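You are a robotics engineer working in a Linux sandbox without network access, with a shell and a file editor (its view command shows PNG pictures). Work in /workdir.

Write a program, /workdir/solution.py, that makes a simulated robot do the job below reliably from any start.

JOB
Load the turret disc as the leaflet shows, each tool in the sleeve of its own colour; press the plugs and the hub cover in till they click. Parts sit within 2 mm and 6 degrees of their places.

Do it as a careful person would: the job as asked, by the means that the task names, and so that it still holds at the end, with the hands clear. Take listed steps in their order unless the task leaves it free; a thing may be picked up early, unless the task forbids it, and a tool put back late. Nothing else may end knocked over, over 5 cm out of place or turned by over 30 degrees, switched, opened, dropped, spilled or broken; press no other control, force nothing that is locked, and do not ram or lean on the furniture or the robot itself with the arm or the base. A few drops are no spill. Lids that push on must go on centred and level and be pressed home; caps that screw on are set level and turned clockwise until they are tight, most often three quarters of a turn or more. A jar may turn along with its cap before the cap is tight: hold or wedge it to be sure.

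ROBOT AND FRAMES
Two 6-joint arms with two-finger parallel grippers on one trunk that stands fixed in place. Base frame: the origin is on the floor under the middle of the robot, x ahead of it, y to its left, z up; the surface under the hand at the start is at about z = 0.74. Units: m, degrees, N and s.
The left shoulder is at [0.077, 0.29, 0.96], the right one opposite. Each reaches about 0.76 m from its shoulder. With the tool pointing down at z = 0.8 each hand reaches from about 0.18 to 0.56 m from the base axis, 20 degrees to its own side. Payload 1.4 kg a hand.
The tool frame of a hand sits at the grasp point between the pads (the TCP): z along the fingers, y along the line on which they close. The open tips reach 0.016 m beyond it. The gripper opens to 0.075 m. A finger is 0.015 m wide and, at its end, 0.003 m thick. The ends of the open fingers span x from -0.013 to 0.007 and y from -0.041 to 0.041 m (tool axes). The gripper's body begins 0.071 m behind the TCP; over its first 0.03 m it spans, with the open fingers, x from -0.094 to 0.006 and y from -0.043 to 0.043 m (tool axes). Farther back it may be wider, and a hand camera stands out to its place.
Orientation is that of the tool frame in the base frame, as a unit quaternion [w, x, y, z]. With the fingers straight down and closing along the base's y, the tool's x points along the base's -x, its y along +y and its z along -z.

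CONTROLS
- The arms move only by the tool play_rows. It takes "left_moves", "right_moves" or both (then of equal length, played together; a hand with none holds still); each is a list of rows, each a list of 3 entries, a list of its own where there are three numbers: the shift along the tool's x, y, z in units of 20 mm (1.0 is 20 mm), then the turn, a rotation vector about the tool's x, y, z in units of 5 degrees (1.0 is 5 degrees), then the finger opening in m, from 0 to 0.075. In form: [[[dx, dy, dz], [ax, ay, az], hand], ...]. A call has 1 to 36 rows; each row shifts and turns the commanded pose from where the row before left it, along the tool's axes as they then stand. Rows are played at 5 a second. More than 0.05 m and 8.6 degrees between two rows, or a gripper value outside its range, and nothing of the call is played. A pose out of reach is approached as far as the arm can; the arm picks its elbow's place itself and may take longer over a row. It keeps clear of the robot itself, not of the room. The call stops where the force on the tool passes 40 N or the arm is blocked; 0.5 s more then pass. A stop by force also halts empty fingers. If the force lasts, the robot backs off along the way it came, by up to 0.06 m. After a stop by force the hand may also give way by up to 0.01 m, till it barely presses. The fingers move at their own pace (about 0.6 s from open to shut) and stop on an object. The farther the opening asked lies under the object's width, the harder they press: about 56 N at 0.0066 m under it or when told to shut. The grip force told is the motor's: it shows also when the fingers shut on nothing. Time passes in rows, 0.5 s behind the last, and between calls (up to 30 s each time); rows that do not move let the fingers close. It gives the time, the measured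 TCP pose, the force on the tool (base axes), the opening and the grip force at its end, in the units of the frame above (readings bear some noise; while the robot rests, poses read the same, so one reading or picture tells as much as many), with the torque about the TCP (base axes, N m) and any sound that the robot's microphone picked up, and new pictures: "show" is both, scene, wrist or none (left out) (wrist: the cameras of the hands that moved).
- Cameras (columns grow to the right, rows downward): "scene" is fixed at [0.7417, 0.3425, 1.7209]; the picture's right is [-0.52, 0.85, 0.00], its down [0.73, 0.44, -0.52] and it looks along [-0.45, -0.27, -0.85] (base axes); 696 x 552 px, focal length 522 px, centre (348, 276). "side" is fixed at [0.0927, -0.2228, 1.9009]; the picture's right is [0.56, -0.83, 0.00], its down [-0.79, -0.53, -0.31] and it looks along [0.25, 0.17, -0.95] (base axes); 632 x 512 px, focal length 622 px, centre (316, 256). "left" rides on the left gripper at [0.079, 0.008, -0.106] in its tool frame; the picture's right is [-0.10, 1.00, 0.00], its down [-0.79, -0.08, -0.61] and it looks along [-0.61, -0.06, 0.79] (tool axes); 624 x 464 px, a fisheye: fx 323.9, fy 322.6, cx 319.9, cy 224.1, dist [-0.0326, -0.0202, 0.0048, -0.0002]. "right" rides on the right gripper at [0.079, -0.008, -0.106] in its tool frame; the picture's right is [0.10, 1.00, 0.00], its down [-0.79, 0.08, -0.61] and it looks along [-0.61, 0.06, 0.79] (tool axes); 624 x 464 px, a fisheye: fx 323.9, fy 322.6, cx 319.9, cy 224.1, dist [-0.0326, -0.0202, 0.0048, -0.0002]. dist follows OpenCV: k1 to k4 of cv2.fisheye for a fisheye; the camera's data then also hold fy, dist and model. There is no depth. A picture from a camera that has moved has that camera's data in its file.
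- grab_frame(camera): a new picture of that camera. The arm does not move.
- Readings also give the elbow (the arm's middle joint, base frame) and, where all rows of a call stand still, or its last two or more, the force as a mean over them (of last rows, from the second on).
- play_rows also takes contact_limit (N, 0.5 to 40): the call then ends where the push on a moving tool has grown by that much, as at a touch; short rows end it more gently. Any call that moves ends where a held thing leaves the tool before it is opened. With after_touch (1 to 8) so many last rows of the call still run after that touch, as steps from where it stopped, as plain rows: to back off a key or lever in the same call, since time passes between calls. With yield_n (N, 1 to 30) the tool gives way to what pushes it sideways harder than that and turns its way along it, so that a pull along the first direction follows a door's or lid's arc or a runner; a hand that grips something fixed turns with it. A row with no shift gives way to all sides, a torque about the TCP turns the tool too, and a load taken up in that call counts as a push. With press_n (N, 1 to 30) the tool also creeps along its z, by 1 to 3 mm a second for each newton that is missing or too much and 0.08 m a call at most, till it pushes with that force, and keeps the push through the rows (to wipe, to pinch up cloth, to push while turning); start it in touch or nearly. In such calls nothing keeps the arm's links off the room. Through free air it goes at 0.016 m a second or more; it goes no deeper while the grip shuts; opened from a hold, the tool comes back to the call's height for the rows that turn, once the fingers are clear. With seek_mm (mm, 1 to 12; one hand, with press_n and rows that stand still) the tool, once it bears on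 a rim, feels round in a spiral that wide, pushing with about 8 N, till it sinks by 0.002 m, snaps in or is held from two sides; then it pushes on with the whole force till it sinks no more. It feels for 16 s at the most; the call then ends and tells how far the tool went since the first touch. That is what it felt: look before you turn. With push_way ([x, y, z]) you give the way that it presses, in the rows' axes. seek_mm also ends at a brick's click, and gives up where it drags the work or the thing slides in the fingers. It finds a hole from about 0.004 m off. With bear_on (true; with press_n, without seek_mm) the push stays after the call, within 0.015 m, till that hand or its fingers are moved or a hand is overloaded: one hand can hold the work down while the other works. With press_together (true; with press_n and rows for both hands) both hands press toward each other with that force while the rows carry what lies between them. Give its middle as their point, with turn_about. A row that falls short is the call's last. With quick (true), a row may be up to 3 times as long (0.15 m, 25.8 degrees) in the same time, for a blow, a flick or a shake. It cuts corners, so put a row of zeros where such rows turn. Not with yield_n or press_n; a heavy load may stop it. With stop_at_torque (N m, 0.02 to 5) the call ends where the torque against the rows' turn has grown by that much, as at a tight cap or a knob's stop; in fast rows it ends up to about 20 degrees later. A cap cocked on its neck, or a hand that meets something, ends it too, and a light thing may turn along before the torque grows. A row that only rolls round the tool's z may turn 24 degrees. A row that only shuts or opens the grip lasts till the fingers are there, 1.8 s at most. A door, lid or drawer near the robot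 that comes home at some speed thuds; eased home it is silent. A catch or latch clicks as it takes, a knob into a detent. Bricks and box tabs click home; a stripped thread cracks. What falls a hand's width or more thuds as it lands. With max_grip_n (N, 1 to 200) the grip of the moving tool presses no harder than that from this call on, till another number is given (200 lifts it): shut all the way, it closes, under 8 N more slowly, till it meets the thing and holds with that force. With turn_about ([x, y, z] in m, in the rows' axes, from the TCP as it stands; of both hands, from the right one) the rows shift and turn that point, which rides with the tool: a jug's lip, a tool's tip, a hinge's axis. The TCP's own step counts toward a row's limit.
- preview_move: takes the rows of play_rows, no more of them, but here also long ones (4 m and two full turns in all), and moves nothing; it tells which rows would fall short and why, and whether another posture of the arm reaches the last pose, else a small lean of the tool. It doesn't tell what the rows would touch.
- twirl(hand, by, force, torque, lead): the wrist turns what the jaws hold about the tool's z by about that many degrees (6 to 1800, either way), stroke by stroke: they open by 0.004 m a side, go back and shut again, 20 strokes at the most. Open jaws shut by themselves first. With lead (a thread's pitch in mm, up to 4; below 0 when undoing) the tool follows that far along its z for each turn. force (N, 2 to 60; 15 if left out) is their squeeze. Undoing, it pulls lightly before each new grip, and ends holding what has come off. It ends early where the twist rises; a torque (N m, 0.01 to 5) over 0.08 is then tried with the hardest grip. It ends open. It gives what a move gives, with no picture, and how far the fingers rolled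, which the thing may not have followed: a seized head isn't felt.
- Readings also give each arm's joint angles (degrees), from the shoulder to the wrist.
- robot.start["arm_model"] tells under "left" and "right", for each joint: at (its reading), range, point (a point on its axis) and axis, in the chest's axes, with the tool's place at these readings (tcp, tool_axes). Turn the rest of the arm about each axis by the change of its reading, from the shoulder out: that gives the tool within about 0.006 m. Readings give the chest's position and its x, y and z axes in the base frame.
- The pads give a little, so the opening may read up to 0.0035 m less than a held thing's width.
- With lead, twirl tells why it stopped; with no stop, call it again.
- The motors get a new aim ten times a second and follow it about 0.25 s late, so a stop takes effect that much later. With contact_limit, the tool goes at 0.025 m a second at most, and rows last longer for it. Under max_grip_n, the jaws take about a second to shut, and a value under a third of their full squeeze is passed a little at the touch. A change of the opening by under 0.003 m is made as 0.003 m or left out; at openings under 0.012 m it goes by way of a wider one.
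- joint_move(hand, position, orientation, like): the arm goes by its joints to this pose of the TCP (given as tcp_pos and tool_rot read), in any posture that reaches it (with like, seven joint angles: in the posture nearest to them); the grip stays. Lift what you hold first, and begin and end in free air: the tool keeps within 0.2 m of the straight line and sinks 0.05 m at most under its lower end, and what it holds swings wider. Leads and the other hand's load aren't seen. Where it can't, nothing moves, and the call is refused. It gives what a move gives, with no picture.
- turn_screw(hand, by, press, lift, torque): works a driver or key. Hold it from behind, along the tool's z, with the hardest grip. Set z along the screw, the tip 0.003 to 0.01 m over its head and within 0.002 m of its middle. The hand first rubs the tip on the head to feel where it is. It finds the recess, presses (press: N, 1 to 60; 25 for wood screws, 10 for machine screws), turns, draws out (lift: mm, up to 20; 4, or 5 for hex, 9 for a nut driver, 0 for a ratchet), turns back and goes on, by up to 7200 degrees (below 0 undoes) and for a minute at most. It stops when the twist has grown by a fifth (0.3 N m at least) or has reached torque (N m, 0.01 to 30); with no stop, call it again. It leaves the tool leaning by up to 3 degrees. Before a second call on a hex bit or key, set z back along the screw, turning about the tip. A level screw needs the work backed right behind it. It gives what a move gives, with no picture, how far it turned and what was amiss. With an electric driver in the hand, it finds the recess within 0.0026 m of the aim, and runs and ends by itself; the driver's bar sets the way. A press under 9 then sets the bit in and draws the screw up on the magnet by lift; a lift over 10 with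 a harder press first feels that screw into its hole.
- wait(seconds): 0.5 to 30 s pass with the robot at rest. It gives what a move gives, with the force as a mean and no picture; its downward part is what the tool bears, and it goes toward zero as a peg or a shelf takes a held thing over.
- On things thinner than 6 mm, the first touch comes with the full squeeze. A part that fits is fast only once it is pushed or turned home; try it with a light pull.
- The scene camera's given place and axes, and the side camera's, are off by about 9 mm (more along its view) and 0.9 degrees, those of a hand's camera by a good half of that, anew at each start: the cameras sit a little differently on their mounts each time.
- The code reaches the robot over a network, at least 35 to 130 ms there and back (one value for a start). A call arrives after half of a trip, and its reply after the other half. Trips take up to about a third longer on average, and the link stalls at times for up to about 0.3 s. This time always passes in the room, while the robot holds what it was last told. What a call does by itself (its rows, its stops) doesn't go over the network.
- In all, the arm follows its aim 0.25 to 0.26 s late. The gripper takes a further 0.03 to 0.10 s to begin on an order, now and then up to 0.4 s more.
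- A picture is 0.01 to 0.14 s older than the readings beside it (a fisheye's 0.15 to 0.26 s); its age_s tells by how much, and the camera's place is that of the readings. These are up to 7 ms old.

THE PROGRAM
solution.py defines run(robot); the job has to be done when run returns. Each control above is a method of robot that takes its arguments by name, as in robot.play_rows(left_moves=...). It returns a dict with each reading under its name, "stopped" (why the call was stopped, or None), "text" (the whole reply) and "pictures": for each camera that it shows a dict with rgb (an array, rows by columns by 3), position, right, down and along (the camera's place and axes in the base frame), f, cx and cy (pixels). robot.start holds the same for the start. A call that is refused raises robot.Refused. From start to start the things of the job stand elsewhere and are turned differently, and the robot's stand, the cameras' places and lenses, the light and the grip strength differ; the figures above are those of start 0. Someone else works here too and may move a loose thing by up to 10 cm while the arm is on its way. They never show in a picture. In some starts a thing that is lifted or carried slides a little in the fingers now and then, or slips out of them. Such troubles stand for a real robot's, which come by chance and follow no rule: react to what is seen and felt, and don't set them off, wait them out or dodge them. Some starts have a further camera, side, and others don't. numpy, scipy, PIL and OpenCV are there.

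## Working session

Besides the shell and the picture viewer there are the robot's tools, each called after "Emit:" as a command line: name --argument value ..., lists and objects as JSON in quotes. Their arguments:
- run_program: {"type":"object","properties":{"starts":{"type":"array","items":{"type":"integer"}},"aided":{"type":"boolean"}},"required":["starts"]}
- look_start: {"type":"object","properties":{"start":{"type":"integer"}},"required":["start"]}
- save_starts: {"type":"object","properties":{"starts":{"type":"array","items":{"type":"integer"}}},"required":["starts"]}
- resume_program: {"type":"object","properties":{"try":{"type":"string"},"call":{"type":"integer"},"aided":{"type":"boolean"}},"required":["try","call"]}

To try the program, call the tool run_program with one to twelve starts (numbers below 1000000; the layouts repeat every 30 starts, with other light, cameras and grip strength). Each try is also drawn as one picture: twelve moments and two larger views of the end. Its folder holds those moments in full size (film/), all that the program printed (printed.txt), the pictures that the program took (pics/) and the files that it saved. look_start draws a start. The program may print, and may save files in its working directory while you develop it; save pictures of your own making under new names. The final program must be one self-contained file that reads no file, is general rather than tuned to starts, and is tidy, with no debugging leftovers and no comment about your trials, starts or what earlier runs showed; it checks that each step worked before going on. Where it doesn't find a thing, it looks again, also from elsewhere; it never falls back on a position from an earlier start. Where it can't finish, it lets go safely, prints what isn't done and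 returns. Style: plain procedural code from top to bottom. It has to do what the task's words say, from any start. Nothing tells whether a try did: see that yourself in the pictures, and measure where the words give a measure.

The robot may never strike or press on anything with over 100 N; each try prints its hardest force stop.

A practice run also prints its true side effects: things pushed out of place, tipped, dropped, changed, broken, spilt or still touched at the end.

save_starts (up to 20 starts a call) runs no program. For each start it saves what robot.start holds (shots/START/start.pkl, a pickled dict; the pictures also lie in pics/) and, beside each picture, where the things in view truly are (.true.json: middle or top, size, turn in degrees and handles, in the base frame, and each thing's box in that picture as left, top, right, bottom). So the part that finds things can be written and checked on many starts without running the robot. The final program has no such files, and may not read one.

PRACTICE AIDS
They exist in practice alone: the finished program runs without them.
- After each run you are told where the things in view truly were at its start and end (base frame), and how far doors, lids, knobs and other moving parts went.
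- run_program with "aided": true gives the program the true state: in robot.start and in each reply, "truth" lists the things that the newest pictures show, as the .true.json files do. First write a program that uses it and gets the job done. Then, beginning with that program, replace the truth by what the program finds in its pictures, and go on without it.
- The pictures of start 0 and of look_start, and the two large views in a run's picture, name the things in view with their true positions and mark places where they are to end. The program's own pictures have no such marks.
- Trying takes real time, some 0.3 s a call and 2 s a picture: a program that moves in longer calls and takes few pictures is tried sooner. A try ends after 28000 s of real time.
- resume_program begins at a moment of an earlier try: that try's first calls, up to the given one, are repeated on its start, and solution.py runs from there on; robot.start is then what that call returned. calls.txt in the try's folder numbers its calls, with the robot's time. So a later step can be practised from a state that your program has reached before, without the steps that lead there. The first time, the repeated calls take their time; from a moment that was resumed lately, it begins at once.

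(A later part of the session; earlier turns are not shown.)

```bash
cd /workdir && cat src/g_survey.py src/h_plan.py src/i_move.py
```

```text
# ---------------------------------------------------------------- looking round

PARKED = (45, 0.26, 1.02, 0, 0)
ROUND = ((48, 0.27, 1.0, 0, -4), (22, 0.26, 1.0, -12, -5), (-10, 0.25, 1.0, 0, -6), (-45, 0.28, 1.0, 0, -3), (-52, 0.43, 0.96, 20, 12),
         (-28, 0.42, 0.96, -35, 10), (-12, 0.42, 0.96, 5, 11), (15, 0.42, 0.96, 0, 10), (42, 0.42, 0.96, 0, 10))
SECOND_ROUND = tuple((azimuth, 0.3, height, 0, lean) for height, lean in ((0.98, 0), (1.05, 15)) for azimuth in (-55, -40, -25, -10))


def seen_in(arm, reply):
    return make_view(arm, reply["pictures"][arm["hand"]])


def look_round(job, stops):
    """Takes each hand's camera through these stops, while the other hand is parked."""
    views = []
    for arm in job["arms"]:
        views += [seen_in(arm, swing(job, arm, [joints_for(arm, round_foot(arm, *stop))], True)) for stop in stops]
        swing(job, arm, [joints_for(arm, round_foot(arm, *PARKED))])
    return views


def first_look(job):
    views = [seen_in(arm, job["robot"].start) for arm in job["arms"]]
    for arm in job["arms"]:
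        arm["opening"] = 0.075
        swing(job, arm, [joints_for(arm, round_foot(arm, *PARKED))])
    return views + look_round(job, ROUND)


def table_bounds(job):
    corners = carry(job["disc"]["pose"], SHAPES["table"]["corners"])
    return corners.min(0)[:2], corners.max(0)[:2]


def learn_room(job, views):
    """Calibrates the arms on the disc and finds what stands fixed; tells whether the disc was there."""
    for arm in job["arms"]:
        own = [view for view in views if view["arm"] is arm]
        balance(own)
        note_fingers(own[:4])
        arm["fixes"] = []
    discs = [disc for disc in map(spot_disc, views) if disc]
    if not all(arm["fixes"] for arm in job["arms"]):
        return False
    job["disc"] = discs[len(discs) // 2]
    calibrate(job)
    for view in views:
        place_view(view, modelled_tool(view["arm"], view["joints"], view["slack"], view["arm"]["tune"]))
    find_fixtures(job, views)
    return True


# ---------------------------------------------------------------- choosing grasps

LEANS, FACINGS = np.arange(-172, 183, 6) * DEG, np.arange(24) * 15 * DEG
PAD = np.array([0.0, 0.0, 0.011])
# In mm: how wide a part is where it is held, how deep it goes into its seat,
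# and at what height on it the fingertips end when they come from its top and from its foot.
HOLDS = {"cover": (54, 8, 13, 17), "plug": (22, 12, 17, 10), "holder": (44, 36, 43, 60), "sleeve": (32, 26, 27.5, 34),
         "white tool": (28, 37, 57, 73), "orange tool": (28, 37, 57, 73), "green tool": (14, 37, 48, 55),
         "red tool": (10, 37, 48, 55), "blue tool": (12, 37, 50, 55)}
GAPS = (0.008, 0.0045)
TIGHTNESS = np.array([np.inf, 16, 8, 3, 1, 0.3, 0])
FINGERTIP = np.array([corner for corner in FINGERS[1]["solids"][0]["corners"] if corner[2] > 0 and corner[1] == 0])


def hold_of(part):
    return dict(zip(("width", "depth", "from top", "from foot"), np.array(HOLDS.get(part["name"]) or HOLDS[part["kind"]]) / 1000))


def lift_of(part):
    """How far a part must rise to be free of the table or of a bore."""
    return 0.012 + hold_of(part)["depth"] * (part["pose"][2, 3] > TABLE + 0.002 and slant(part["pose"]) < 0.5)


def heights(places, points):
    return carry(places, points)[..., 2]


def grasps(part, place):
    """Tool poses round a part at a place, by their lean and facing in the part's axes; the fingertips stay off its support."""
    tools, hold = tool_pose((0, 0, 0), FACINGS, LEANS[:, None]) @ pose(-PAD), hold_of(part)
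    tips = heights(tools, FINGERTIP)
    tools = place @ raised(tools, np.where(np.abs(LEANS[:, None]) < np.pi / 2, hold["from top"] - tips.min(-1), hold["from foot"] - tips.max(-1)))
    return raised(tools, np.maximum(0, heights(place, part["shape"]["corners"]).min() + 0.002 - heights(tools, FINGERTIP).min(-1)))


def trouble(job, maps, part, place, gap, lift, care):
    """By arm, lean and facing, how awkward it is to hold the part at this place with the fingers so far open and to rise from there."""
    tools, costs = grasps(part, place), np.full((2, len(LEANS), len(FACINGS)), np.inf)
    lean = np.arccos(np.clip(-tools[..., 2, 2], -1, 1))
    usable = (lean < 66 * DEG) & (np.abs(tools[..., 2, 1]) < 0.3)
    habit = care * (lean / (22 * DEG)) ** 2 + ((lean * np.sign(tools[..., 2, 0]) + 12 * DEG) / (32 * DEG)) ** 2 + 15 * np.abs(tools[..., 2, 1])
    tools, habit = tools[usable], habit[usable]
    for arm, cost in zip(job["arms"], costs):
        q = readings_for(arm, tools)
        room = np.minimum(joint_room(arm, q), joint_room(arm, readings_for(arm, raised(tools, lift))))
        fits = room > 3 * DEG
        level = np.zeros(room.shape, int)
        level[fits] = clearance(maps, hand_points(arm, q[fits], tools[fits], hold_of(part)["width"] + 2 * gap))
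        posture = (q[..., 4] / (40 * DEG)) ** 2 + (q[..., 5] / (130 * DEG)) ** 2 + 3 * np.exp(-room / (5 * DEG))
        posture += care * 3 * np.exp((STRAIGHTEST - q[..., 2]) / (10 * DEG))
        cost[usable] = np.where(fits, TIGHTNESS[level] + habit + posture, np.inf)
    return costs


def pairings(part, here, there):
    """Adds the costs at both ends of a carry, by arm, lean, facing and the turn given to the part on the way."""
    index = np.arange(len(FACINGS))
    total = here[..., None] + there[..., (index[:, None] + index) % len(index)]
    return total + np.where((index % 6 > 0) & (part["kind"] == "holder"), np.inf, 0)[:, None]


def cheapest(job, part, total, goal, gaps, staged):
    arm, lean, facing, turn = np.unravel_index(total.argmin(), total.shape)
    return dict(cost=total.min(), part=part, arm=job["arms"][arm], grasp=inverse(part["pose"]) @ grasps(part, part["pose"])[lean, facing],
                gap=gaps[arm, lean, facing], goal=goal @ spin(2, FACINGS[turn]), staged=staged, choice=(arm, lean, facing))


def is_hidden(arm, maps, part):
    """By lean and facing, whether something stands between the hand's camera and the part just before the grasp."""
    middle = carry(part["pose"], part["shape"]["middle"])
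    eyes = (raised(grasps(part, part["pose"]), 0.02) @ arm["mount"])[..., None, :3, 3]
    return clearance(maps, middle + np.linspace(0.2, 1, 20)[:, None] * (eyes - middle)) < 3


def picking_costs(job, maps, part):
    """The costs of taking a part from where it is, and the finger gaps that go with them."""
    costs = np.array([trouble(job, maps, part, part["pose"], gap, lift_of(part), 0.3) + k for k, gap in enumerate(GAPS)])
    blind = np.array([is_hidden(arm, maps, part) for arm in job["arms"]])
    return costs.min(0) + 3 * blind + part.get("refused", 0), np.array(GAPS)[costs.argmin(0)]


def free_spots(job, maps, count, wanted=0.07):
    """Roomy places on the table, spread out and best near the robot."""
    places = np.dstack([*np.mgrid[:MAP_SIZE[0], :MAP_SIZE[1]], 0 * maps[..., 0]]) * CELL + [*MAP_CORNER, TABLE]
    free = (maps[..., 0] < TABLE + 0.001) & is_over(job["fixtures"][0], places)
    room, places = cv2.distanceTransform(free.astype(np.uint8), cv2.DIST_L2, 5)[::5, ::5] * CELL, places[::5, ::5]
    away = np.linalg.norm(places - job["disc"]["pose"][:3, 3] + [0.1, 0, 0], axis=2)
    worth, spots = np.where(room > 0.032, np.minimum(room, wanted) - 0.15 * away, -9), []
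    while len(spots) < count and worth.max() > -9:
        spots.append(places[np.unravel_index(worth.argmax(), worth.shape)])
        worth[np.linalg.norm(places - spots[-1], axis=2) < 0.05] = -9
    return [pose(spot) for spot in spots]


def tipped(part, spot, heading_, tilt):
    """The pose in which a part touches the table at this tilt, with its middle over a spot."""
    turn = spin(2, heading_) @ spin(1, tilt) @ pose(-part["shape"]["middle"])
    return spot @ raised(turn, -heights(turn, part["shape"]["corners"]).min())


def plan_carry(job, part, seat):
    """The best way to bring a part to its seat: at once or, where that is much easier, by way of a free spot on the table.

    A fallen part that cannot be stood up from where it is, is first laid down so that it can."""
    maps = relief([thing for thing in everything(job) if thing is not part])
    here, gaps = picking_costs(job, maps, part)
    there = trouble(job, maps, part, seat, GAPS[1], hold_of(part)["depth"] + 0.015, 1.5 if part["kind"] in ("plug", "cover") else 1)
    there[:, np.abs(LEANS) > np.pi / 2] = np.inf
    turns = 1 if part["kind"] == "holder" else len(FACINGS)
    plans = [cheapest(job, part, pairings(part, here, there)[..., :turns], seat, gaps, False)]
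    detour = 15 if hold_of(part)["width"] < 0.015 else 3
    for spot in free_spots(job, maps, 14) if not plans[0]["cost"] < here.min() + there.min() + detour + 1 else ():
        midway = trouble(job, maps, part, spot, GAPS[0], 0.012, 0.3)
        onward = [pairings(part, np.roll(midway, -k, -1), there)[..., :turns].min() for k in range(len(FACINGS))]
        plans.append(cheapest(job, part, pairings(part, here, midway) + onward + detour, spot, gaps, True))
    tilt = max(slant(part["pose"]) - 68 * DEG, min(slant(part["pose"]), 90 * DEG))
    for spot in free_spots(job, maps, 8, 0.1) if tilt > 30 * DEG and not min(plan["cost"] for plan in plans) < 25 else ():
        for angle in FACINGS[::2]:
            place = tipped(part, spot, angle, tilt)
            midway, flat = (trouble(job, maps, part, each, GAPS[0], 0.012, 0.3) for each in (place, tipped(part, spot, angle, 87 * DEG)))
            onward = (flat.min((0, 2)) + np.where(np.abs(LEANS) < 45 * DEG, np.abs(LEANS) / (10 * DEG), np.inf)).min()
            plans.append(cheapest(job, part, pairings(part, here, midway) + onward + 25, place, gaps, True))
    return min(plans, key=lambda plan: plan["cost"])


# ---------------------------------------------------------------- shoving a part out of a place where it cannot be grasped

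SHOVE = 0.035
ATTITUDES = (tool_pose((0, 0, 0), np.arange(-45, 46, 15)[:, None, None] * DEG, np.arange(-6, 64, 4)[:, None] * DEG)
             @ spin(2, np.arange(-100, 101, 25) * DEG) @ pose([0, 0, -0.0155]))


def shove_ways(job, maps, part):
    """The straight ways along which a part is free to slide, each with the cost of the place that it leads to, cheapest first."""
    ground, ways = cv2.erode(maps[..., 0], np.ones((3, 3))), []
    for way in ring(24):
        shifts, least = np.arange(14)[:, None] * 0.01 * way, np.inf
        points = carry(pose(shifts) @ part["pose"], part["shape"]["points"])
        caught = (under(ground, points) > points[..., 2] + 0.003).sum(1)
        free = np.r_[(caught > caught[0]) | ~is_over(job["fixtures"][0], points + 0.04 * way).all(1), True].argmax()
        for shift in shifts[3:free:2]:
            place = pose(shift) @ part["pose"]
            cost = min(50, trouble(job, maps, part, place, GAPS[0], 0.012, 0.3).min()) + 70 * np.linalg.norm(shift)
            cost += 90 * min(np.linalg.norm((place[:3, 3] - arm["base"])[:2]) for arm in job["arms"])
            ways += [(cost, shift)] if cost < least - 2 else []
            least = min(least, cost)
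    return sorted(ways, key=lambda way: way[0])


def shoves_along(arm, maps, own, shift, tip):
    """The two best poses from which an arm can push a part through a whole shift, with its shut tips aimed at a point."""
    way, tools = unit(shift), pose(tip) @ spin(2, np.arctan2(*(tip - arm["base"])[1::-1])) @ ATTITUDES
    tools = raised(tools, tip[2] - heights(tools, FINGERTIP).min(-1))
    fits = joint_room(arm, readings_for(arm, tools)) > 0
    tools, backs = tools[fits & (fits.cumsum(1) < 5)], np.arange(0.009, 0.07, 0.003)
    points = hand_points(arm, readings_for(arm, tools), tools, 0.0)
    fingers = points[:, :2 * len(FINGER_SKIN):3]
    clear = np.array([(under(own, fingers - back * way) < fingers[..., 2]).all(1) for back in backs])
    shifts = (np.arange(0, np.linalg.norm(shift) + 0.02, 0.018)[:, None] - backs[clear.argmax(0)])[..., None] * way
    room = joint_room(arm, readings_for(arm, raised(pose(shifts) @ tools, np.array([0, 0.015])[:, None, None]))).min((0, 1))
    fits = np.nonzero(clear.any(0) & (room > 3 * DEG))[0]
    costs = TIGHTNESS[clearance(maps, points[fits] + shifts[:, fits, None]).min(0)] + 100 * backs[clear.argmax(0)[fits]]
    costs += 4 * np.exp(-room[fits] / (8 * DEG))
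    return [(costs[k], pose(shifts[0, fits[k]]) @ tools[fits[k]]) for k in np.argsort(costs)[:2] if np.isfinite(costs[k])]


def plan_shoves(job, part):
    """Ways to push a part a little toward a better place, cheapest first. It is best pushed low down and at its middle."""
    maps, own, plans = relief(others(job, part)), relief([part])[..., 3], []
    middle, levels = carry(part["pose"], part["shape"]["balance"]), heights(part["pose"], part["shape"]["corners"])
    low = levels.min() + np.clip(middle[2] - levels.min() - 0.006, 0.003, 0.01)
    for worth, shift in shove_ways(job, maps, part):
        for height, aside, extra in ((0, 0, 0), (0.4, 0, 3), (0, 1, 3), (0, -1, 3), (0.4, 1, 6), (0.4, -1, 6), (0.65, 0, 7)):
            tip = np.r_[middle[:2], low + height * (levels.max() - low)] + 0.006 * aside * np.cross(UP, unit(shift))
            for arm in job["arms"] if all(worth + extra + 3 < plan["cost"] for plan in plans) else ():
                plans += [dict(cost=worth + extra + cost, part=part, arm=arm, grasp=inverse(part["pose"]) @ tool, way=unit(shift))
                          for cost, tool in shoves_along(arm, maps, own, shift, tip)]
    return sorted(plans, key=lambda plan: plan["cost"])


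# ---------------------------------------------------------------- getting about

RISES = np.arange(0, 0.3, 0.02)
LOWEST_CRUISE = TABLE + 0.1


def cruise_room(arm, maps, q):
    """How many margins the hand and its load keep at these joint readings, with height to spare for sagging and sliding."""
    tools = modelled_tool(arm, q, 0, arm["tune"])
    points = [hand_points(arm, q, tools, max(arm["width"], arm["opening"]))]
    if arm["held"]:
        points.append(carry(tools @ arm["grip"], arm["held"]["shape"]["corners"]) - 0.02 * UP)
    return clearance(maps, np.concatenate(points, -2) - 0.015 * UP)


def column(arm, maps, tool):
    """Joint readings from a pose straight up as far as the arm goes, and the index from which the hand is clear of all things."""
    q = leaning_readings(arm, raised(tool, RISES))
    q = q[:np.r_[np.isnan(q[:, 0]), True].argmax()] if not np.isnan(q[0, 0]) else arm["joints"][None]
    return q, min(len(q) - 1, np.r_[cruise_room(arm, maps, q) == len(MARGINS), True].argmax())


def drawn_in(arm, q):
    """Joint readings that hold the hand high and near the arm's foot, in the same direction as these."""
    return joints_for(arm, round_foot(arm, arm["side"] * q[0] / DEG, 0.3, 1.04, 0, 10))


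def travel(job, arm, tool, picture=False, spare=0.0):
    """Takes the hand straight up, then across by the lowest clear way, to a clear height over a pose; higher if it is blocked."""
    make_way(job, arm)
    maps = np.maximum(relief(others(job, arm["held"])), LOWEST_CRUISE) + spare
    up, first = column(arm, maps, tool_now(arm))
    arm.update(nudge=np.eye(4), trail=np.zeros(6), parked=False)
    down, last = column(arm, maps, tool)
    ways = [(up[:first + k + 1], [], down[last:last + k + 1][::-1]) for k in range(8)]
    ways += [(up[:first + 3], [drawn_in(arm, up[0]), drawn_in(arm, down[0])], down[last:last + 3][::-1])]

    def room(way):
        stops = [way[0][-1], *way[1], way[2][0]]
        return cruise_room(arm, maps, np.concatenate([np.linspace(a, b, 30)[1:-1] for a, b in zip(stops[:-1], stops[1:])])).min()

    rise, across, sink = next((way for way in ways if room(way) == len(MARGINS)), None) or max(ways[::-1], key=room)
    note("travel", arm["hand"], len(rise), len(across), len(sink), room((rise, across, sink)))  #dev
    if len(rise) > 1 and swing(job, arm, rise[1:], pace=0.6)["stopped"] and arm["held"]:
        raise Dropped
    reply = swing(job, arm, [*across, *sink], picture)
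    arm["trail"] = arm["command"] - arm["joints"]
    return travel(job, arm, tool, picture, 0.06) if reply["stopped"] and not spare else reply


def park(job, arm):
    if not arm["parked"]:
        travel(job, arm, round_foot(arm, *PARKED))
        arm["parked"] = True


def make_way(job, arm):
    park(job, job["arms"][arm is job["arms"][0]])


def glide(job, arm, tool, picture=False, pace=0.4):
    """Moves the tool straight to a pose, allowing for how the arm trails its command."""
    start = tool_now(arm)
    shift, turn = tool[:3, 3] - start[:3, 3], to_six(inverse(start) @ tool)[3:]
    share = np.linspace(0, 1, 2 + int(np.linalg.norm(shift) / 0.012))[1:, None]
    tools = pose(share * shift) @ start @ from_six(share * np.r_[0, 0, 0, turn])
    return swing(job, arm, leaning_readings(arm, tools) + arm["trail"], picture, pace)


def miss(arm, tool, point):
    """How far a point that rides with the tool is from where it would be at this pose."""
    return carry(tool_now(arm), point) - carry(tool, point)


def steer(job, arm, tool, point=PAD, within=0.0006):
    """Corrects what is left between the tool and a pose near by; returns what is then still left."""
    for turn in range(3):
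        arm["trail"], left = arm["command"] - arm["joints"], miss(arm, tool, point)
        if np.linalg.norm(left * [1, 1, within / 0.0015]) < within or (turn > 1 and np.linalg.norm(left) > 0.006):
            break
        glide(job, arm, tool)
    return miss(arm, tool, point)


def push(job, arm, places, force, picture=False):
    """Bears straight down on the held part with a force, while aiming it at these poses in turn."""
    offsets = push_offsets(arm, arm["joints"], carry(forward(arm, arm["joints"]), arm["grip"][:3, 3]))
    return swing(job, arm, readings_for(arm, np.array(places) @ inverse(arm["grip"])) + force * offsets, picture, 0.35)


def is_allowed(job, arm, tool, opening):
    """Asks the robot whether it lets the hand come down to a pose."""
    make_way(job, arm)
    q = leaning_readings(arm, raised(pose([-0.001, 0, 0]) @ tool, np.array([0.04, -0.001])))
    path = np.concatenate([np.linspace(arm["command"], q[0], 7)[1:], q[1:]])
    return not np.isnan(path).any() and f" {len(path)} (row" not in job["robot"].preview_move(**rows_along(arm, path, opening))["text"]
```

```bash
cd /workdir && cat src/j_look.py src/k_handle.py
```

```text
# ---------------------------------------------------------------- looking closely

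def observe(job, arm, reply, afresh=False):
    """Corrects the hand's pose by the known things in a reply's picture, and returns the view."""
    view, held = seen_in(arm, reply), arm["held"]
    at_disc = np.linalg.norm((view["tool"] - job["disc"]["pose"])[:2, 3]) < 0.115
    marks = [job["disc"]] + [part for part in job["parts"] if part is not held and (part["done"] or not at_disc)]
    marks += [thing for thing in job["fixtures"] if thing["kind"] == "rack" and not at_disc]
    if held:
        held["pose"] = view["tool"] @ arm["grip"]
    moved = [dict(mark) for mark in marks]
    shift, reach = (0.004, 18) if afresh else (0.002, 9)
    result = fit(moved, [view], others(job, *marks), [shift] * 3 + [0.4 * DEG] * 3, reach, pose(view["tool"][:3, 3]))
    correction = marks[0]["pose"] @ inverse(moved[0]["pose"])
    note("  observe", mm(carry(correction, view["tool"][:3, 3]) - view["tool"][:3, 3]), deg(to_six(correction)[3:]), "%.2f %.0f" % (result["share"], result["amount"]))  #dev
    if result["share"] < 0.5 and not afresh:
        arm["nudge"] = np.eye(4)
        return observe(job, arm, play(job, arm, [arm["command"]], True), True)
    if result["share"] > 0.35:
        arm["nudge"] = correction @ arm["nudge"]
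    return keep_view(job, place_view(view, tool_now(arm)))  #dev
    return place_view(view, tool_now(arm))


def presence(job, part, views):
    """How well a part's colours show at its place, and how much of it is in sure sight, clear of the platform's edge."""
    return agreement(part, views, others(job, part) + [make_thing("platform", pose([0.015, 0, TABLE]))])


def confirm(job, part, views):
    """Refits a loose part to these pictures; tells whether it is there, as far as they show its place."""
    if presence(job, part, views)[1] < 0.2:
        note("  confirm", part["name"], "HIDDEN") if len(views) == 1 else 0  #dev
        return True
    trial = settle(dict(part), views, others(job, part), 12, 0.9)
    note("  confirm", part["name"], mm((trial["pose"] - part["pose"])[:3, 3]), "%.2f %.2f seen %.2f" % (trial["colours"], trial["share"], trial["seen"])) if len(views) == 1 or trial["rating"] < 0.8 else 0  #dev
    there = trial["colours"] > -0.1 and trial["share"] > 0.43
    if there:
        part["pose"] = trial["pose"]
    return there


def moved_away(job, view):
    """The loose parts near the hand whose places are plainly empty, leaving out those that were doubted before."""
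    near = [part for part in job["parts"] if np.linalg.norm((part["pose"] - view["tool"])[:2, 3]) < 0.17
            and not part["done"] and part["name"] not in job["doubted"]]
    gone = [part for part in near for colours, seen in [presence(job, part, [view])] if colours < -0.55 and seen > 0.4]
    job["doubted"] += [part["name"] for part in gone]
    return gone


def squared(grip, nominal):
    """The pads centre a part and square it, but leave it free to slide and to pivot between them."""
    shift = to_six(pose(-PAD) @ grip @ inverse(nominal) @ pose(PAD))
    return pose(PAD) @ from_six(shift * [1, 0, 1, 0, 1, 0]) @ pose(-PAD) @ nominal


def fit_in_hand(job, arm, view, grip, slide, pivot, reach):
    """Fits the held part to a picture, beginning from a grip; returns a rating and the grip found."""
    trial, scene = dict(arm["held"], pose=view["tool"] @ grip), others(job, arm["held"])
    along = trial["pose"][:3, 2]
    across = unit(np.cross(view["tool"][:3, 1], along))
    frame = pose(carry(view["tool"], PAD), np.stack([across, np.cross(along, across), along], 1))
    for width in (reach, 4):
        result = fit([trial], [view], scene, [0.0012, 0.0004, slide, 0.4 * DEG, pivot * DEG, 0.4 * DEG], width, frame)
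    return result["share"] + agreement(trial, [view], scene)[0] / 3, inverse(view["tool"]) @ trial["pose"]


def check_grip(job, arm, view):
    """Measures how the part sits in the fingers, where it may have slid down or pivoted."""
    part = arm["held"]
    rating, arm["grip"] = fit_in_hand(job, arm, view, arm["taken"], 0.0012, 1.5, 6)
    first = rating  #dev
    if rating < 0.75:
        slides = np.arange(0, part["shape"]["corners"][:, 2].max() - hold_of(part)["from top"], 0.006)
        trials = [fit_in_hand(job, arm, view, arm["taken"] @ pose(-slide * UP), 0.003, 5, 16) for slide in slides]
        better, grip = max(trials, key=lambda trial: trial[0])
        if better > rating + 0.1:
            rating, arm["grip"], arm["taken"] = better, grip, grip  #dev
            arm["grip"] = arm["taken"] = grip
    part["pose"] = view["tool"] @ arm["grip"]
    d = to_six(pose(-PAD) @ arm["grip"] @ inverse(arm["first"]) @ pose(PAD)); note("  grip", mm(d[:3]), deg(d[3:]), "%.2f" % first, "SLID %.2f" % rating if rating != first else "")  #dev


def look_from(job, old):
    """Takes a new picture from where an earlier one was taken."""
    old["arm"]["opening"] = 0.075
    return observe(job, old["arm"], travel(job, old["arm"], old["tool"], True))


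def search(job, place):
    """Takes new pictures, first round a place and then everywhere, till all the loose parts are known again."""
    for olds, low, high in ((nearest_views(job["views"], place, 5), place[:2] - 0.2, place[:2] + 0.2), (job["views"], *table_bounds(job))):
        views = [look_from(job, old) for old in sorted(olds, key=lambda view: view["arm"]["parked"])]
        for part in [part for part in job["parts"] if not part["done"]]:
            middle = carry(part["pose"], part["shape"]["middle"])
            near = nearest_views(views, middle, 4) if (middle[:2] > low).all() and (middle[:2] < high).all() else []
            if near and not confirm(job, part, near):
                forget(job, part)
        find_parts(job, views, low, high)
        note("  missing", missing_parts(job))  #dev
        if not missing_parts(job):
            return


def forget(job, part):
    note("LOST", part["name"])  #dev
    job["parts"] = [each for each in job["parts"] if each is not part]


def lose(job, part):
    forget(job, part)
    search(job, part["pose"][:3, 3])


# ---------------------------------------------------------------- taking and setting down

def refuse(plan):
    """Rules a plan's grasp out for as long as the part stays where it is."""
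    plan["part"].setdefault("refused", np.zeros((2, len(LEANS), len(FACINGS))))[plan["choice"]] = np.inf


def opening_for(part, gap):
    return min(0.075, hold_of(part)["width"] + 2 * gap)


def over(part, grasp, spare=0.008):
    """A grasp's tool pose, raised till the fingertips pass over the part."""
    tool = part["pose"] @ grasp
    return raised(tool, heights(part["pose"], part["shape"]["corners"]).max() - heights(tool, FINGERTIP).min() + spare)


def way_out(job, arm):
    """A small step away from what stands close beside the part just taken, so that it does not catch as it rises."""
    tool, steps = tool_now(arm), np.concatenate([np.zeros((1, 3)), 0.005 * ring(8), 0.01 * ring(12)]) + 0.002 * UP
    points = np.concatenate([carry(held_pose(arm), arm["held"]["shape"]["corners"]) + 0.004 * UP, hand_points(arm, arm["joints"], tool, arm["width"])])
    best = np.minimum(clearance(relief(others(job, arm["held"])), points + steps[:, None]), 4).argmax()
    note("  way out", mm(steps[best])) if best else 0  #dev
    return [pose(steps[best]) @ tool] if best else []


def come_over(job, plan, opening):
    """Brings the hand over a plan's part; tells whether that and its neighbours are still there, and else searches for them."""
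    arm, part = plan["arm"], plan["part"]
    arm["opening"] = max(arm["opening"], opening)
    for move in (travel, glide):
        view = observe(job, arm, move(job, arm, over(part, plan["grasp"]), True))
        gone = moved_away(job, view) if confirm(job, part, [view]) else [part]
        if gone:
            lose(job, gone[0])
            return False
        arm["opening"] = opening
    return True


def come_down(job, plan):
    """Lowers the hand to a plan's pose at its part; tells whether it got there."""
    arm, tool = plan["arm"], plan["part"]["pose"] @ plan["grasp"]
    steer(job, arm, over(plan["part"], plan["grasp"]), within=0.0015)
    glide(job, arm, raised(tool, 0.001), pace=0.3)
    note("  down", mm(miss(arm, tool, PAD)))  #dev
    return np.linalg.norm(steer(job, arm, tool, within=0.0012)) < 0.005


def shove(job, plan):
    """Pushes a part a little way along, and finds it again."""
    arm, part = plan["arm"], plan["part"]
    if come_over(job, plan, 0.0):
        start = part["pose"] @ plan["grasp"]
        for length in (SHOVE, SHOVE - 0.006) if come_down(job, plan) else ():
            glide(job, arm, pose(length * plan["way"]) @ start, pace=0.12)
            note("  shoved", mm(tool_now(arm)[:3, 3] - start[:3, 3]))  #dev
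        lose(job, part)


def pick(job, plan):
    """Takes the planned part and lifts it free; tells whether that worked."""
    arm, part, grasp, opening = plan["arm"], plan["part"], plan["grasp"], opening_for(plan["part"], plan["gap"])
    if not come_over(job, plan, opening):
        return False
    if come_down(job, plan):
        set_opening(job, arm, 0)
    tool = part["pose"] @ grasp  #dev
    note("  shut", mm(miss(arm, tool, PAD)), "width %.1f" % (arm["width"] * 1000))  #dev
    if abs(arm["width"] + 0.001 - hold_of(part)["width"]) > 0.005:
        set_opening(job, arm, opening)
        refuse(plan)
        return False
    grip = squared(inverse(tool_now(arm)) @ part["pose"], inverse(grasp))
    arm.update(held=part, held_width=arm["width"], taken=grip, grip=grip)
    arm["first"] = grip  #dev
    part.pop("refused", None)
    for aside in way_out(job, arm):
        glide(job, arm, aside, pace=0.2)
    glide(job, arm, raised(tool_now(arm), lift_of(part)), pace=0.3)
    return True


def held_pose(arm):
    return tool_now(arm) @ arm["grip"]


def holding(arm, place):
    """The tool pose that holds the part at this pose."""
    return place @ inverse(arm["grip"])


def let_go(job, arm, place):
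    """Opens the hand with the part at this pose and draws back; returns a view of the part."""
    part = arm["held"]
    arm["trail"] = np.zeros(6)
    glide(job, arm, holding(arm, place))
    arm["held"], part["pose"] = None, place
    set_opening(job, arm, opening_for(part, GAPS[1]))
    return observe(job, arm, glide(job, arm, over(part, inverse(arm["grip"]), 0.018), True, 0.3))


def bring(job, arm, place):
    """Carries the held part to a pose, checking on the way how it sits in the fingers."""
    check_grip(job, arm, observe(job, arm, travel(job, arm, holding(arm, place), True)))
    glide(job, arm, holding(arm, raised(place, 0.005)))
    arm["trail"] = arm["command"] - arm["joints"]
    check_grip(job, arm, observe(job, arm, glide(job, arm, holding(arm, place), True)))


def set_down(job, arm, place):
    """Puts the held part on a free spot of the table."""
    part = arm["held"]
    bring(job, arm, raised(place, 0.005))
    steer(job, arm, holding(arm, raised(place, 0.005)), arm["grip"][:3, 3], 0.0015)
    glide(job, arm, holding(arm, raised(place, -0.004)), pace=0.15)
    if not confirm(job, part, [let_go(job, arm, pose(above(arm, place) * [1, 1, 0]) @ place)]):
        lose(job, part)


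def put_aside(job, arm):
    """Stands the held part on the free spot that is easiest to reach with the present grip."""
    maps = relief(others(job, arm["held"]))
    places = np.concatenate([spot @ spin(2, FACINGS) for spot in free_spots(job, maps, 14)])
    q = readings_for(arm, holding(arm, places))
    room = joint_room(arm, q)
    level = clearance(maps, hand_points(arm, q, holding(arm, places), arm["width"] + 2 * GAPS[0]))
    set_down(job, arm, places[np.argmax(np.minimum(room / (5 * DEG), level) - np.nan_to_num(np.abs(q[:, 4:]).sum(1)) / 4)])


# ---------------------------------------------------------------- putting in

HOVER = 0.004
PROBES = np.r_[np.zeros((2, 3)), 0.001 * ring(4), np.zeros((1, 3)), 0.0018 * ring(5, 0.6)]
PUSH_FITS = ("plug", "cover")


def above(arm, goal):
    """Where the held part's foot is from its goal."""
    return (held_pose(arm) - goal)[:3, 3]


def has_sunk(arm, goal, by):
    """Whether the held part's foot is so deep in its bore."""
    return above(arm, goal)[2] < hold_of(arm["held"])["depth"] - by and np.linalg.norm(above(arm, goal)[:2]) < 0.009


def find_bore(job, arm, goal):
    """Dips the held part at its bore till its foot is in; tells whether it is."""
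    depth, bias = hold_of(arm["held"])["depth"], np.zeros(3)
    for probe in PROBES:
        rim = pose(bias + probe + depth * UP) @ goal
        if np.linalg.norm(steer(job, arm, holding(arm, raised(rim, HOVER)), arm["grip"][:3, 3]) * [1, 1, 0.5]) > 0.005:
            note("  BLOCKED", mm(above(arm, rim)))  #dev
            return False
        before = above(arm, rim)  #dev
        glide(job, arm, holding(arm, raised(rim, -0.01)), pace=0.15)
        note("  dip", mm(before), mm(above(arm, goal) - depth * UP))  #dev
        if has_sunk(arm, goal, 0.0035):
            return True
        touch = pose(held_pose(arm)[:3, 3], goal[:3, :3])
        push(job, arm, [touch], 10)
        note("  push", mm(above(arm, goal) - depth * UP))  #dev
        if has_sunk(arm, goal, 0.0045):
            return True
        check_grip(job, arm, observe(job, arm, push(job, arm, [touch], 4, True)))
        note("  seen", mm(above(arm, goal) - depth * UP))  #dev
        if has_sunk(arm, goal, 0.003):
            return True
        bias = np.clip(bias - 0.5 * (above(arm, goal) - probe) * [1, 1, 0], -0.002, 0.002)
        glide(job, arm, holding(arm, raised(rim, HOVER + 0.003)))
    return False


def slide_home(job, arm, goal):
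    """Lowers a part that is in its bore; where it sticks, it is rocked and twisted under a light push."""
    depth = hold_of(arm["held"])["depth"]
    glide(job, arm, holding(arm, raised(goal, -0.005)), pace=0.25)
    for size in (1, 1.7, 2.5):
        note("  slide", mm(above(arm, goal)))  #dev
        if above(arm, goal)[2] < 0.002:
            break
        middle = pose([0, 0, (depth - above(arm, goal)[2]) / 2])
        turns = np.c_[np.zeros((9, 3)), np.r_[ring(8) * 1.5 + ring(8)[:, 1:2] * 3 * UP, [[0, 0, 0]]] * size * DEG]
        push(job, arm, raised(goal, above(arm, goal)[2] - 0.002) @ middle @ from_six(turns) @ inverse(middle), 3 + 3 * size)
        glide(job, arm, holding(arm, raised(goal, -0.005)), pace=0.25)
    return has_sunk(arm, goal, 0.012)


def press_home(job, arm, goal):
    """Presses the held part harder and harder till it clicks."""
    for force in (14, 22, 30, 38, 46):
        if not job["clicked"]:
            push(job, arm, [goal], force)
            note("  press", force, mm(above(arm, goal)), job["clicked"])  #dev
    return job["clicked"]


def is_seated(job, part, view, goal):
    """Measures a part that was let go in its bore."""
    trials = []
    for place in (goal, part["pose"]):
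        trial = dict(part, pose=place)
        for reach, spread in ((16, 0.006), (4, 0.002)):
            twist = 3 * DEG if part["kind"] == "holder" else 1e-4
            result = fit([trial], [view], others(job, part), [0.0005, 0.0005, spread, 0.5 * DEG, 0.5 * DEG, twist], reach)
        trials.append((result["share"], trial["pose"]))
    share, part["pose"] = max(trials, key=lambda trial: trial[0])
    off = to_six(inverse(goal) @ part["pose"])
    note("  seated?", mm(off[:3]), deg(off[3:]), "%.2f" % share, "%.2f" % agreement(part, [view], others(job, part))[0])  #dev
    return share > 0.45 and abs(off[2]) < 0.0025 and np.linalg.norm(off[:2]) < 0.002 and np.abs(off[3:]).max() < 5 * DEG


def put_in(job, arm, goal):
    """Puts the held part in its seat and lets go of it; tells whether it is home. A part that will not go in is put aside."""
    part = arm["held"]
    for _ in range(2):
        bring(job, arm, raised(goal, hold_of(part)["depth"] + HOVER))
        job["clicked"] = False
        if find_bore(job, arm, goal) and (press_home if part["kind"] in PUSH_FITS else slide_home)(job, arm, goal):
            view = let_go(job, arm, raised(goal, 0 if job["clicked"] else max(0, above(arm, goal)[2])))
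            return is_seated(job, part, view, goal)
        arm["trail"] = np.zeros(6)
        glide(job, arm, raised(tool_now(arm), hold_of(part)["depth"] + 0.015 - min(above(arm, goal)[2], hold_of(part)["depth"])), pace=0.3)
    put_aside(job, arm)
    return False
```

```bash
cd /workdir && cat src/l_job.py; cat lib.py rp.py rb.py sub.py pv.py
```

```text
# ---------------------------------------------------------------- the job

# The leaflet's steps, with the stations counted from 0; within each step the far stations come first.
STEPS = ([("cover", None)] + [("plug", station) for station in (5, 2, 7)] + [("holder", station) for station in (4, 3, 1, 6, 0)]
         + [(LABELS[station] + " sleeve", station) for station in (4, 3, 1, 6, 0)]
         + [(LABELS[station] + " tool", station) for station in (4, 6, 3, 0, 1)])


def loose(job, name):
    return [part for part in job["parts"] if part["name"] == name and not part["done"]]


def choose_plan(job, name, seat):
    """The best plan that the robot allows for any loose part of this name, or None."""
    for _ in range(40):
        plan = min((plan_carry(job, part, seat) for part in loose(job, name)), key=lambda plan: plan["cost"], default=None)
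        if not plan or np.isinf(plan["cost"]):
            return None
        opening = opening_for(plan["part"], plan["gap"])
        if all(is_allowed(job, plan["arm"], place @ plan["grasp"], opening) for place in (plan["part"]["pose"], plan["goal"])):
            return plan
        note("  not allowed", describe(plan))  #dev
        refuse(plan)


def choose_shove(job, name):
    """The best shove that the robot allows for any loose part of this name, or None."""
    for plan in [plan for part in loose(job, name) for plan in plan_shoves(job, part)]:
        start = plan["part"]["pose"] @ plan["grasp"]
        if all(is_allowed(job, plan["arm"], pose(length * plan["way"]) @ start, 0.0) for length in (0, SHOVE)):
            return plan


def carry_out(job, plan):
    """Follows a plan; tells whether its part is home afterwards."""
    arm, part = plan["arm"], plan["part"]
    try:
        if not pick(job, plan):
            return False
        if not plan["staged"]:
            return put_in(job, arm, plan["goal"])
        set_down(job, arm, plan["goal"])
    except Dropped:
        part["pose"], arm["held"] = held_pose(arm), None
        set_opening(job, arm, opening_for(part, GAPS[1]))
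        lose(job, part)
    except job["robot"].Refused as e: note("REFUSED", e); refuse(plan); arm["held"] and put_aside(job, arm)  #dev
    except job["robot"].Refused:
        refuse(plan)
        if arm["held"]:
            put_aside(job, arm)
    return False


def do_step(job, name, station):
    """Brings a part of this name home at a station; tells whether it is."""
    job["step"], seat, searches = (name, station), seat_of(job, name, station), 0
    for _ in range(20):
        plan = choose_plan(job, name, seat)
        note("PLAN", name, station, describe(plan) if plan else "NONE")  #dev
        if plan:
            if carry_out(job, plan):
                plan["part"].update(done=True, pose=plan["goal"])
                return True
            continue
        plan = choose_shove(job, name)
        note("SHOVE", describe_shove(plan) if plan else "NONE")  #dev
        if plan:
            shove(job, plan)
        elif searches < 2:
            searches, doubtful = searches + 1, loose(job, name)
            for part in doubtful:
                forget(job, part)
            search(job, (doubtful[0]["pose"] if doubtful else seat)[:3, 3])
        else:
            break
    return False


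def survey(robot):
    """Looks round till the disc is found, then finds the parts. Returns what is known, or None if there is no disc."""
    job = dict(robot=robot, arms=[start_arm(robot.start, hand) for hand in HANDS], clicked=False, parts=[], doubted=[], step=None)
    job["views"] = first_look(job)
    if not learn_room(job, job["views"]):
        job["views"] += look_round(job, SECOND_ROUND)
        if not learn_room(job, job["views"]):
            return None
    find_parts(job, job["views"], *table_bounds(job))
    note("missing", missing_parts(job))  #dev
    return job


def clear_away(job):
    """Empties and parks both hands."""
    for arm in sorted(job["arms"], key=lambda arm: arm["parked"]):
        try:
            if arm["held"]:
                put_aside(job, arm)
            park(job, arm)
        except (Dropped, job["robot"].Refused):
            print("The", arm["hand"], "hand could not be cleared away.")


def run(robot):
    job, steps = survey(robot), list(STEPS)
    if not job:
        print("Nothing is done: the turret disc was not found.")
        return
    try:
        while steps and do_step(job, *steps[0]):
            steps.pop(0)
    except (Dropped, robot.Refused) as error:
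        print("Stopped:", repr(error))
    clear_away(job)
    print("Not done: " + ", ".join(name for name, _ in steps) if steps else "The turret disc is loaded.")
import sys,glob,json,pickle,time
sys.path.insert(0,'/workdir')
from rb import load, Log, extra
from plot import grid, panel
for _f in sorted(glob.glob('/workdir/src/[a-z]_*.py')): exec(compile(open(_f).read(),_f,'exec'))
np.set_printoptions(precision=3,suppress=True,linewidth=200)
TNAME={'tool holder':'holder','spotting drill':'red tool','twist drill':'blue tool','reamer':'green tool','countersink':'white tool','bar stop':'orange tool','blanking plug':'plug'}
def truth(s):
    out=[]
    for t in json.load(open('/workdir/shots/%d/pics/000_scene.true.json'%(s%30)))['things']:
        n=TNAME.get(t['name'],t['name'].replace(' reducing',''))
        out.append(dict(make_thing(n,pose([*t['centre'][:2],t['foot_top_z'][0]])@spin(2,t['yaw']*DEG)),tilt=t['tilt']))
    return out
def overlay(view,things,S=2,box=None,cols=None,gain=1.0):
    """draws class borders of the model on the picture (turned upright); box in picture px"""
    x0,y0,x1,y1=box or (0,0,624,464)
    at=np.stack(np.meshgrid((np.arange((x1-x0)*S)+0.5)/S-0.5+x0,(np.arange((y1-y0)*S)+0.5)/S-0.5+y0),-1)
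    im=np.clip(cv2.remap(view['rgb'],at.astype(np.float32),None,cv2.INTER_CUBIC)*gain,0,255).astype(np.uint8)
    for t in things:
        f=t['shape']; P=carry(t['pose'],f['points']); eye=view['camera'][:3,3]
        fr=np.einsum('nkc,nc->nk',f['faces']@t['pose'][:3,:3].T,eye-P)>0
        m=(fr[:,0]!=fr[:,1])|(fr.all(1)&((f['faces'][:,0]*f['faces'][:,1]).sum(1)<0.9)); P=P[m]
        d,_,_=trace(eye,unit(P-eye),things); P=P[d>np.linalg.norm(P-eye,axis=1)-0.0006]
        for u in (pixels(view,P)-[x0,y0]+0.5)*S-0.5:
            if abs(u).max()<5000: cv2.circle(im,tuple(np.round(u*16).astype(int)),12,(0,255,255) if t['name'] in('finger','palm') else (255,0,255),-1,cv2.LINE_AA,4)
    return im[::-1,::-1].copy()
def label(im,t): cv2.putText(im,str(t),(3,12),0,0.42,(255,255,0)); return im
def showfit(view,things,others,S=3,pad=25,gain=1.0,box=None):
    """green: matched edge found; magenta: model point unmatched"""
    P=np.concatenate([pixels(view,carry(t['pose'],t['shape']['corners'])) for t in things]) if box is None else None
    x0,y0,x1,y1=box or (max(0,int(P[:,0].min()-pad)),max(0,int(P[:,1].min()-pad)),min(624,int(P[:,0].max()+pad)),min(464,int(P[:,1].max()+pad)))
    if x1-x0<4 or y1-y0<4: return np.zeros((20,20,3),np.uint8)
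    im=np.clip(cv2.resize(view['rgb'][y0:y1,x0:x1],None,fx=S,fy=S,interpolation=cv2.INTER_CUBIC)*gain,0,255).astype(np.uint8)
    f=find_edges(view,things,[t for t in others+view['hand'] if not any(t is u for u in things)],3)
    if f:
        p,a,w,off,sc=f; near=(sc*np.exp(-0.5*(off/0.8)**2)).sum(1)
        for u,n in zip((pixels(view,p)-[x0,y0]+0.5)*S-0.5,near): cv2.circle(im,tuple(np.round(u*16).astype(int)),14,(0,255,0) if n>0.2 else (255,0,255),-1,cv2.LINE_AA,4)
    return im[::-1,::-1].copy()
def replay(run):
    """job with views from a logged run (uncalibrated)"""
    L=load('/workdir/runs/'+run); st=L[0][2]
    if 'arm_model' not in st: raise Exception('resumed run')
    job=dict(arms=[start_arm(st,h) for h in HANDS],views=[])
    for i,(n,kw,r) in enumerate(L):
        if 'left_tcp_pos' not in r: continue
        for a in job['arms']:
            if i: take_readings(a,r)
            if a['hand'] in r['pictures']: job['views'].append(dict(make_view(a,r['pictures'][a['hand']]),i=i))
    for a in job['arms']:
        vs=[v for v in job['views'] if v['arm'] is a]; balance(vs)
    return job
def replace_views(job):
    for v in job['views']: place_view(v,modelled_tool(v['arm'],v['joints'],v['slack'],v['arm']['tune']))
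def fix_errors(job):
    for a in job['arms']:
        for q,s,seen,wh in a['fixes']:
            e=to_six(seen@inverse(modelled_tool(a,q,s,a['tune'])@camera_mount(a,a['tune']))@job['disc']['pose']); yield a['hand'][0],np.r_[e[:3]*1000,e[3:]/DEG],np.linalg.norm(wh@e)

def calibrated(run):
    job=replay(run); V=job['views']
    for a in job['arms']: note_fingers([v for v in V if v['arm'] is a][:4])
    for v in V:
        d=spot_disc(v)
        if d: job['disc']=d
    calibrate(job); replace_views(job); return job
def aligned_truth(job,s):
    T=truth(s); A=[];B=[]
    for p in job['parts']:
        c=[t for t in T if t['name']==p['name']]
        if c:
            t=min(c,key=lambda t:np.linalg.norm(t['pose'][:2,3]-p['pose'][:2,3]))
            if np.linalg.norm(t['pose'][:2,3]-p['pose'][:2,3])<0.03: A.append(t['pose'][:2,3]);B.append(p['pose'][:2,3])
    A=np.array(A);B=np.array(B); a=(A-A.mean(0))@[1,1j]; b=(B-B.mean(0))@[1,1j]; th=np.angle((b*a.conj()).sum())
    M=pose([*B.mean(0),0])@spin(2,th)@pose([*-A.mean(0),0])
    return [dict(t,pose=M@t['pose']) for t in T]
"""python rp.py run step [stopcall] : replays a logged run from a checkpoint"""
from dev import *
import dev
def rp(run,k,stop=10**9,upto=99,n0=0,quiet=False):
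    import importlib
    STATE['views']=[]; saved=(lib.do_step,lib.survey); out=sys.stdout
    if quiet: sys.stdout=open('/dev/null','w')
    drive(Replay(run,n0,stop),resume=('/workdir/runs/%s/ck%02d.pkl'%(run,k),k) if k>=0 else None,upto=upto)
    lib.do_step,lib.survey=saved; sys.stdout=out
    return STATE['views']
if __name__=='__main__': rp(sys.argv[1],*map(int,sys.argv[2:]))
import numpy as np, os, sys, time, pickle
from scipy.spatial.transform import Rotation as Rot
np.set_printoptions(precision=4,suppress=True,linewidth=200)
def R_of(q): return Rot.from_quat([q[1],q[2],q[3],q[0]]).as_matrix()
DOWN=np.diag([-1.,1.,-1.])
def Rz(d): return Rot.from_euler('z',d,degrees=True).as_matrix()
def Ry(d): return Rot.from_euler('y',d,degrees=True).as_matrix()
def Rx(d): return Rot.from_euler('x',d,degrees=True).as_matrix()
def rows_to(p0,R0,p1,R1,w,step=0.03,ang=7):
    rv=Rot.from_matrix(R0.T@R1).as_rotvec()
    n=int(max(1,np.ceil(np.linalg.norm(p1-p0)/step),np.ceil(np.degrees(np.linalg.norm(rv))/ang)))
    rows=[];R=R0
    for i in range(n):
        rows.append([list(R.T@(p1-p0)/n/0.02),list(np.degrees(rv)/n/5),w]); R=R@Rot.from_rotvec(rv/n).as_matrix()
    return rows
STD=('time','chest','left_','right_','left joints','right joints')
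def extra(r): return ' | '.join(l for l in r['text'].split('\n') if not l.startswith(STD))
class Log:
    def __init__(s,robot):
        s.r=robot; s.start=robot.start; s.Refused=robot.Refused; s.f=open('log.pkl','wb'); s.n=0; s.dump('start',{},robot.start)
    def dump(s,name,kw,r):
        import cv2
        q=dict(r); q['pictures']={c:{**{k:v for k,v in p.items() if k!='rgb'},'png':cv2.imencode('.png',p['rgb'])[1]} for c,p in r.get('pictures',{}).items()}
        pickle.dump((name,kw,q),s.f); s.f.flush()
    def __getattr__(s,name):
        def f(**kw):
            r=getattr(s.r,name)(**kw); s.n+=1; s.dump(name,kw,r); return r
        return f
def load(path):
    import cv2
    out=[]
    with open(path+'/log.pkl','rb') as f:
        while True:
            try: n,kw,r=pickle.load(f)
            except EOFError: break
            for p in r['pictures'].values(): p['rgb']=cv2.imdecode(p.pop('png'),cv2.IMREAD_COLOR)
            out.append((n,kw,r))
    return out
class Arms:
    def __init__(s,robot):
        s.r=robot; st=robot.start
        s.cmd={h:(np.array(st[h+'_tcp_pos']),R_of(st[h+'_tool_rot'])) for h in('left','right')}
        s.w={h:min(0.075,st[h+'_width']) for h in s.cmd}
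    def go(s,h,p,R=None,w=None,show='none',still=2,step=0.03,quiet=False,**kw):
        p=np.array(p,float); R=s.cmd[h][1] if R is None else R; w=s.w[h] if w is None else w
        rows=rows_to(*s.cmd[h],p,R,w,step)
        r=s.r.play_rows(**{h+'_moves':rows+[[[0,0,0],[0,0,0],w]]*still},show=show,**kw)
        s.cmd[h]=(p,R); s.w[h]=w
        if not quiet: s.say(h,r)
        return r
    def say(s,h,r):
        p,R=s.cmd[h]
        print(s.r.n,h,p,'err',np.round((np.array(r[h+'_tcp_pos'])-p)*1000,1),np.round(np.degrees(Rot.from_matrix(R_of(r[h+'_tool_rot'])@R.T).as_rotvec()),2),r[h+'_force'],r[h+'_width'],r[h+'_gripper_force'],r['stopped'],r['time'],extra(r))
def sub(p,a,b):
    p='/workdir/'+p if '/' in p or p.endswith('.py') else __import__('glob').glob('/workdir/src/%s_*.py'%p)[0]
    s=open(p).read(); assert s.count(a)>=1,(p,a); open(p,'w').write(s.replace(a,b))
"""python pv.py run n... : the pictures of these calls"""
from t28 import *
def pics(run,ns,n0=0):
    out=[]
    for n,nm,kw,r in calls(run,n0):
        if n in ns:
            for c,p in r['pictures'].items(): out.append(label(np.clip(cv2.imdecode(p['png'],cv2.IMREAD_COLOR)[::-1,::-1]*1.3,0,255).astype(np.uint8),'%s %d %s'%(run,n,c)))
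        if n>=max(ns): break
    return out
if __name__=='__main__':
    ims=[]
    for a in sys.argv[1:]: run,ns=a.split(':'); ims+=pics(run,list(map(int,ns.split(','))))
    grid(ims,2)
```

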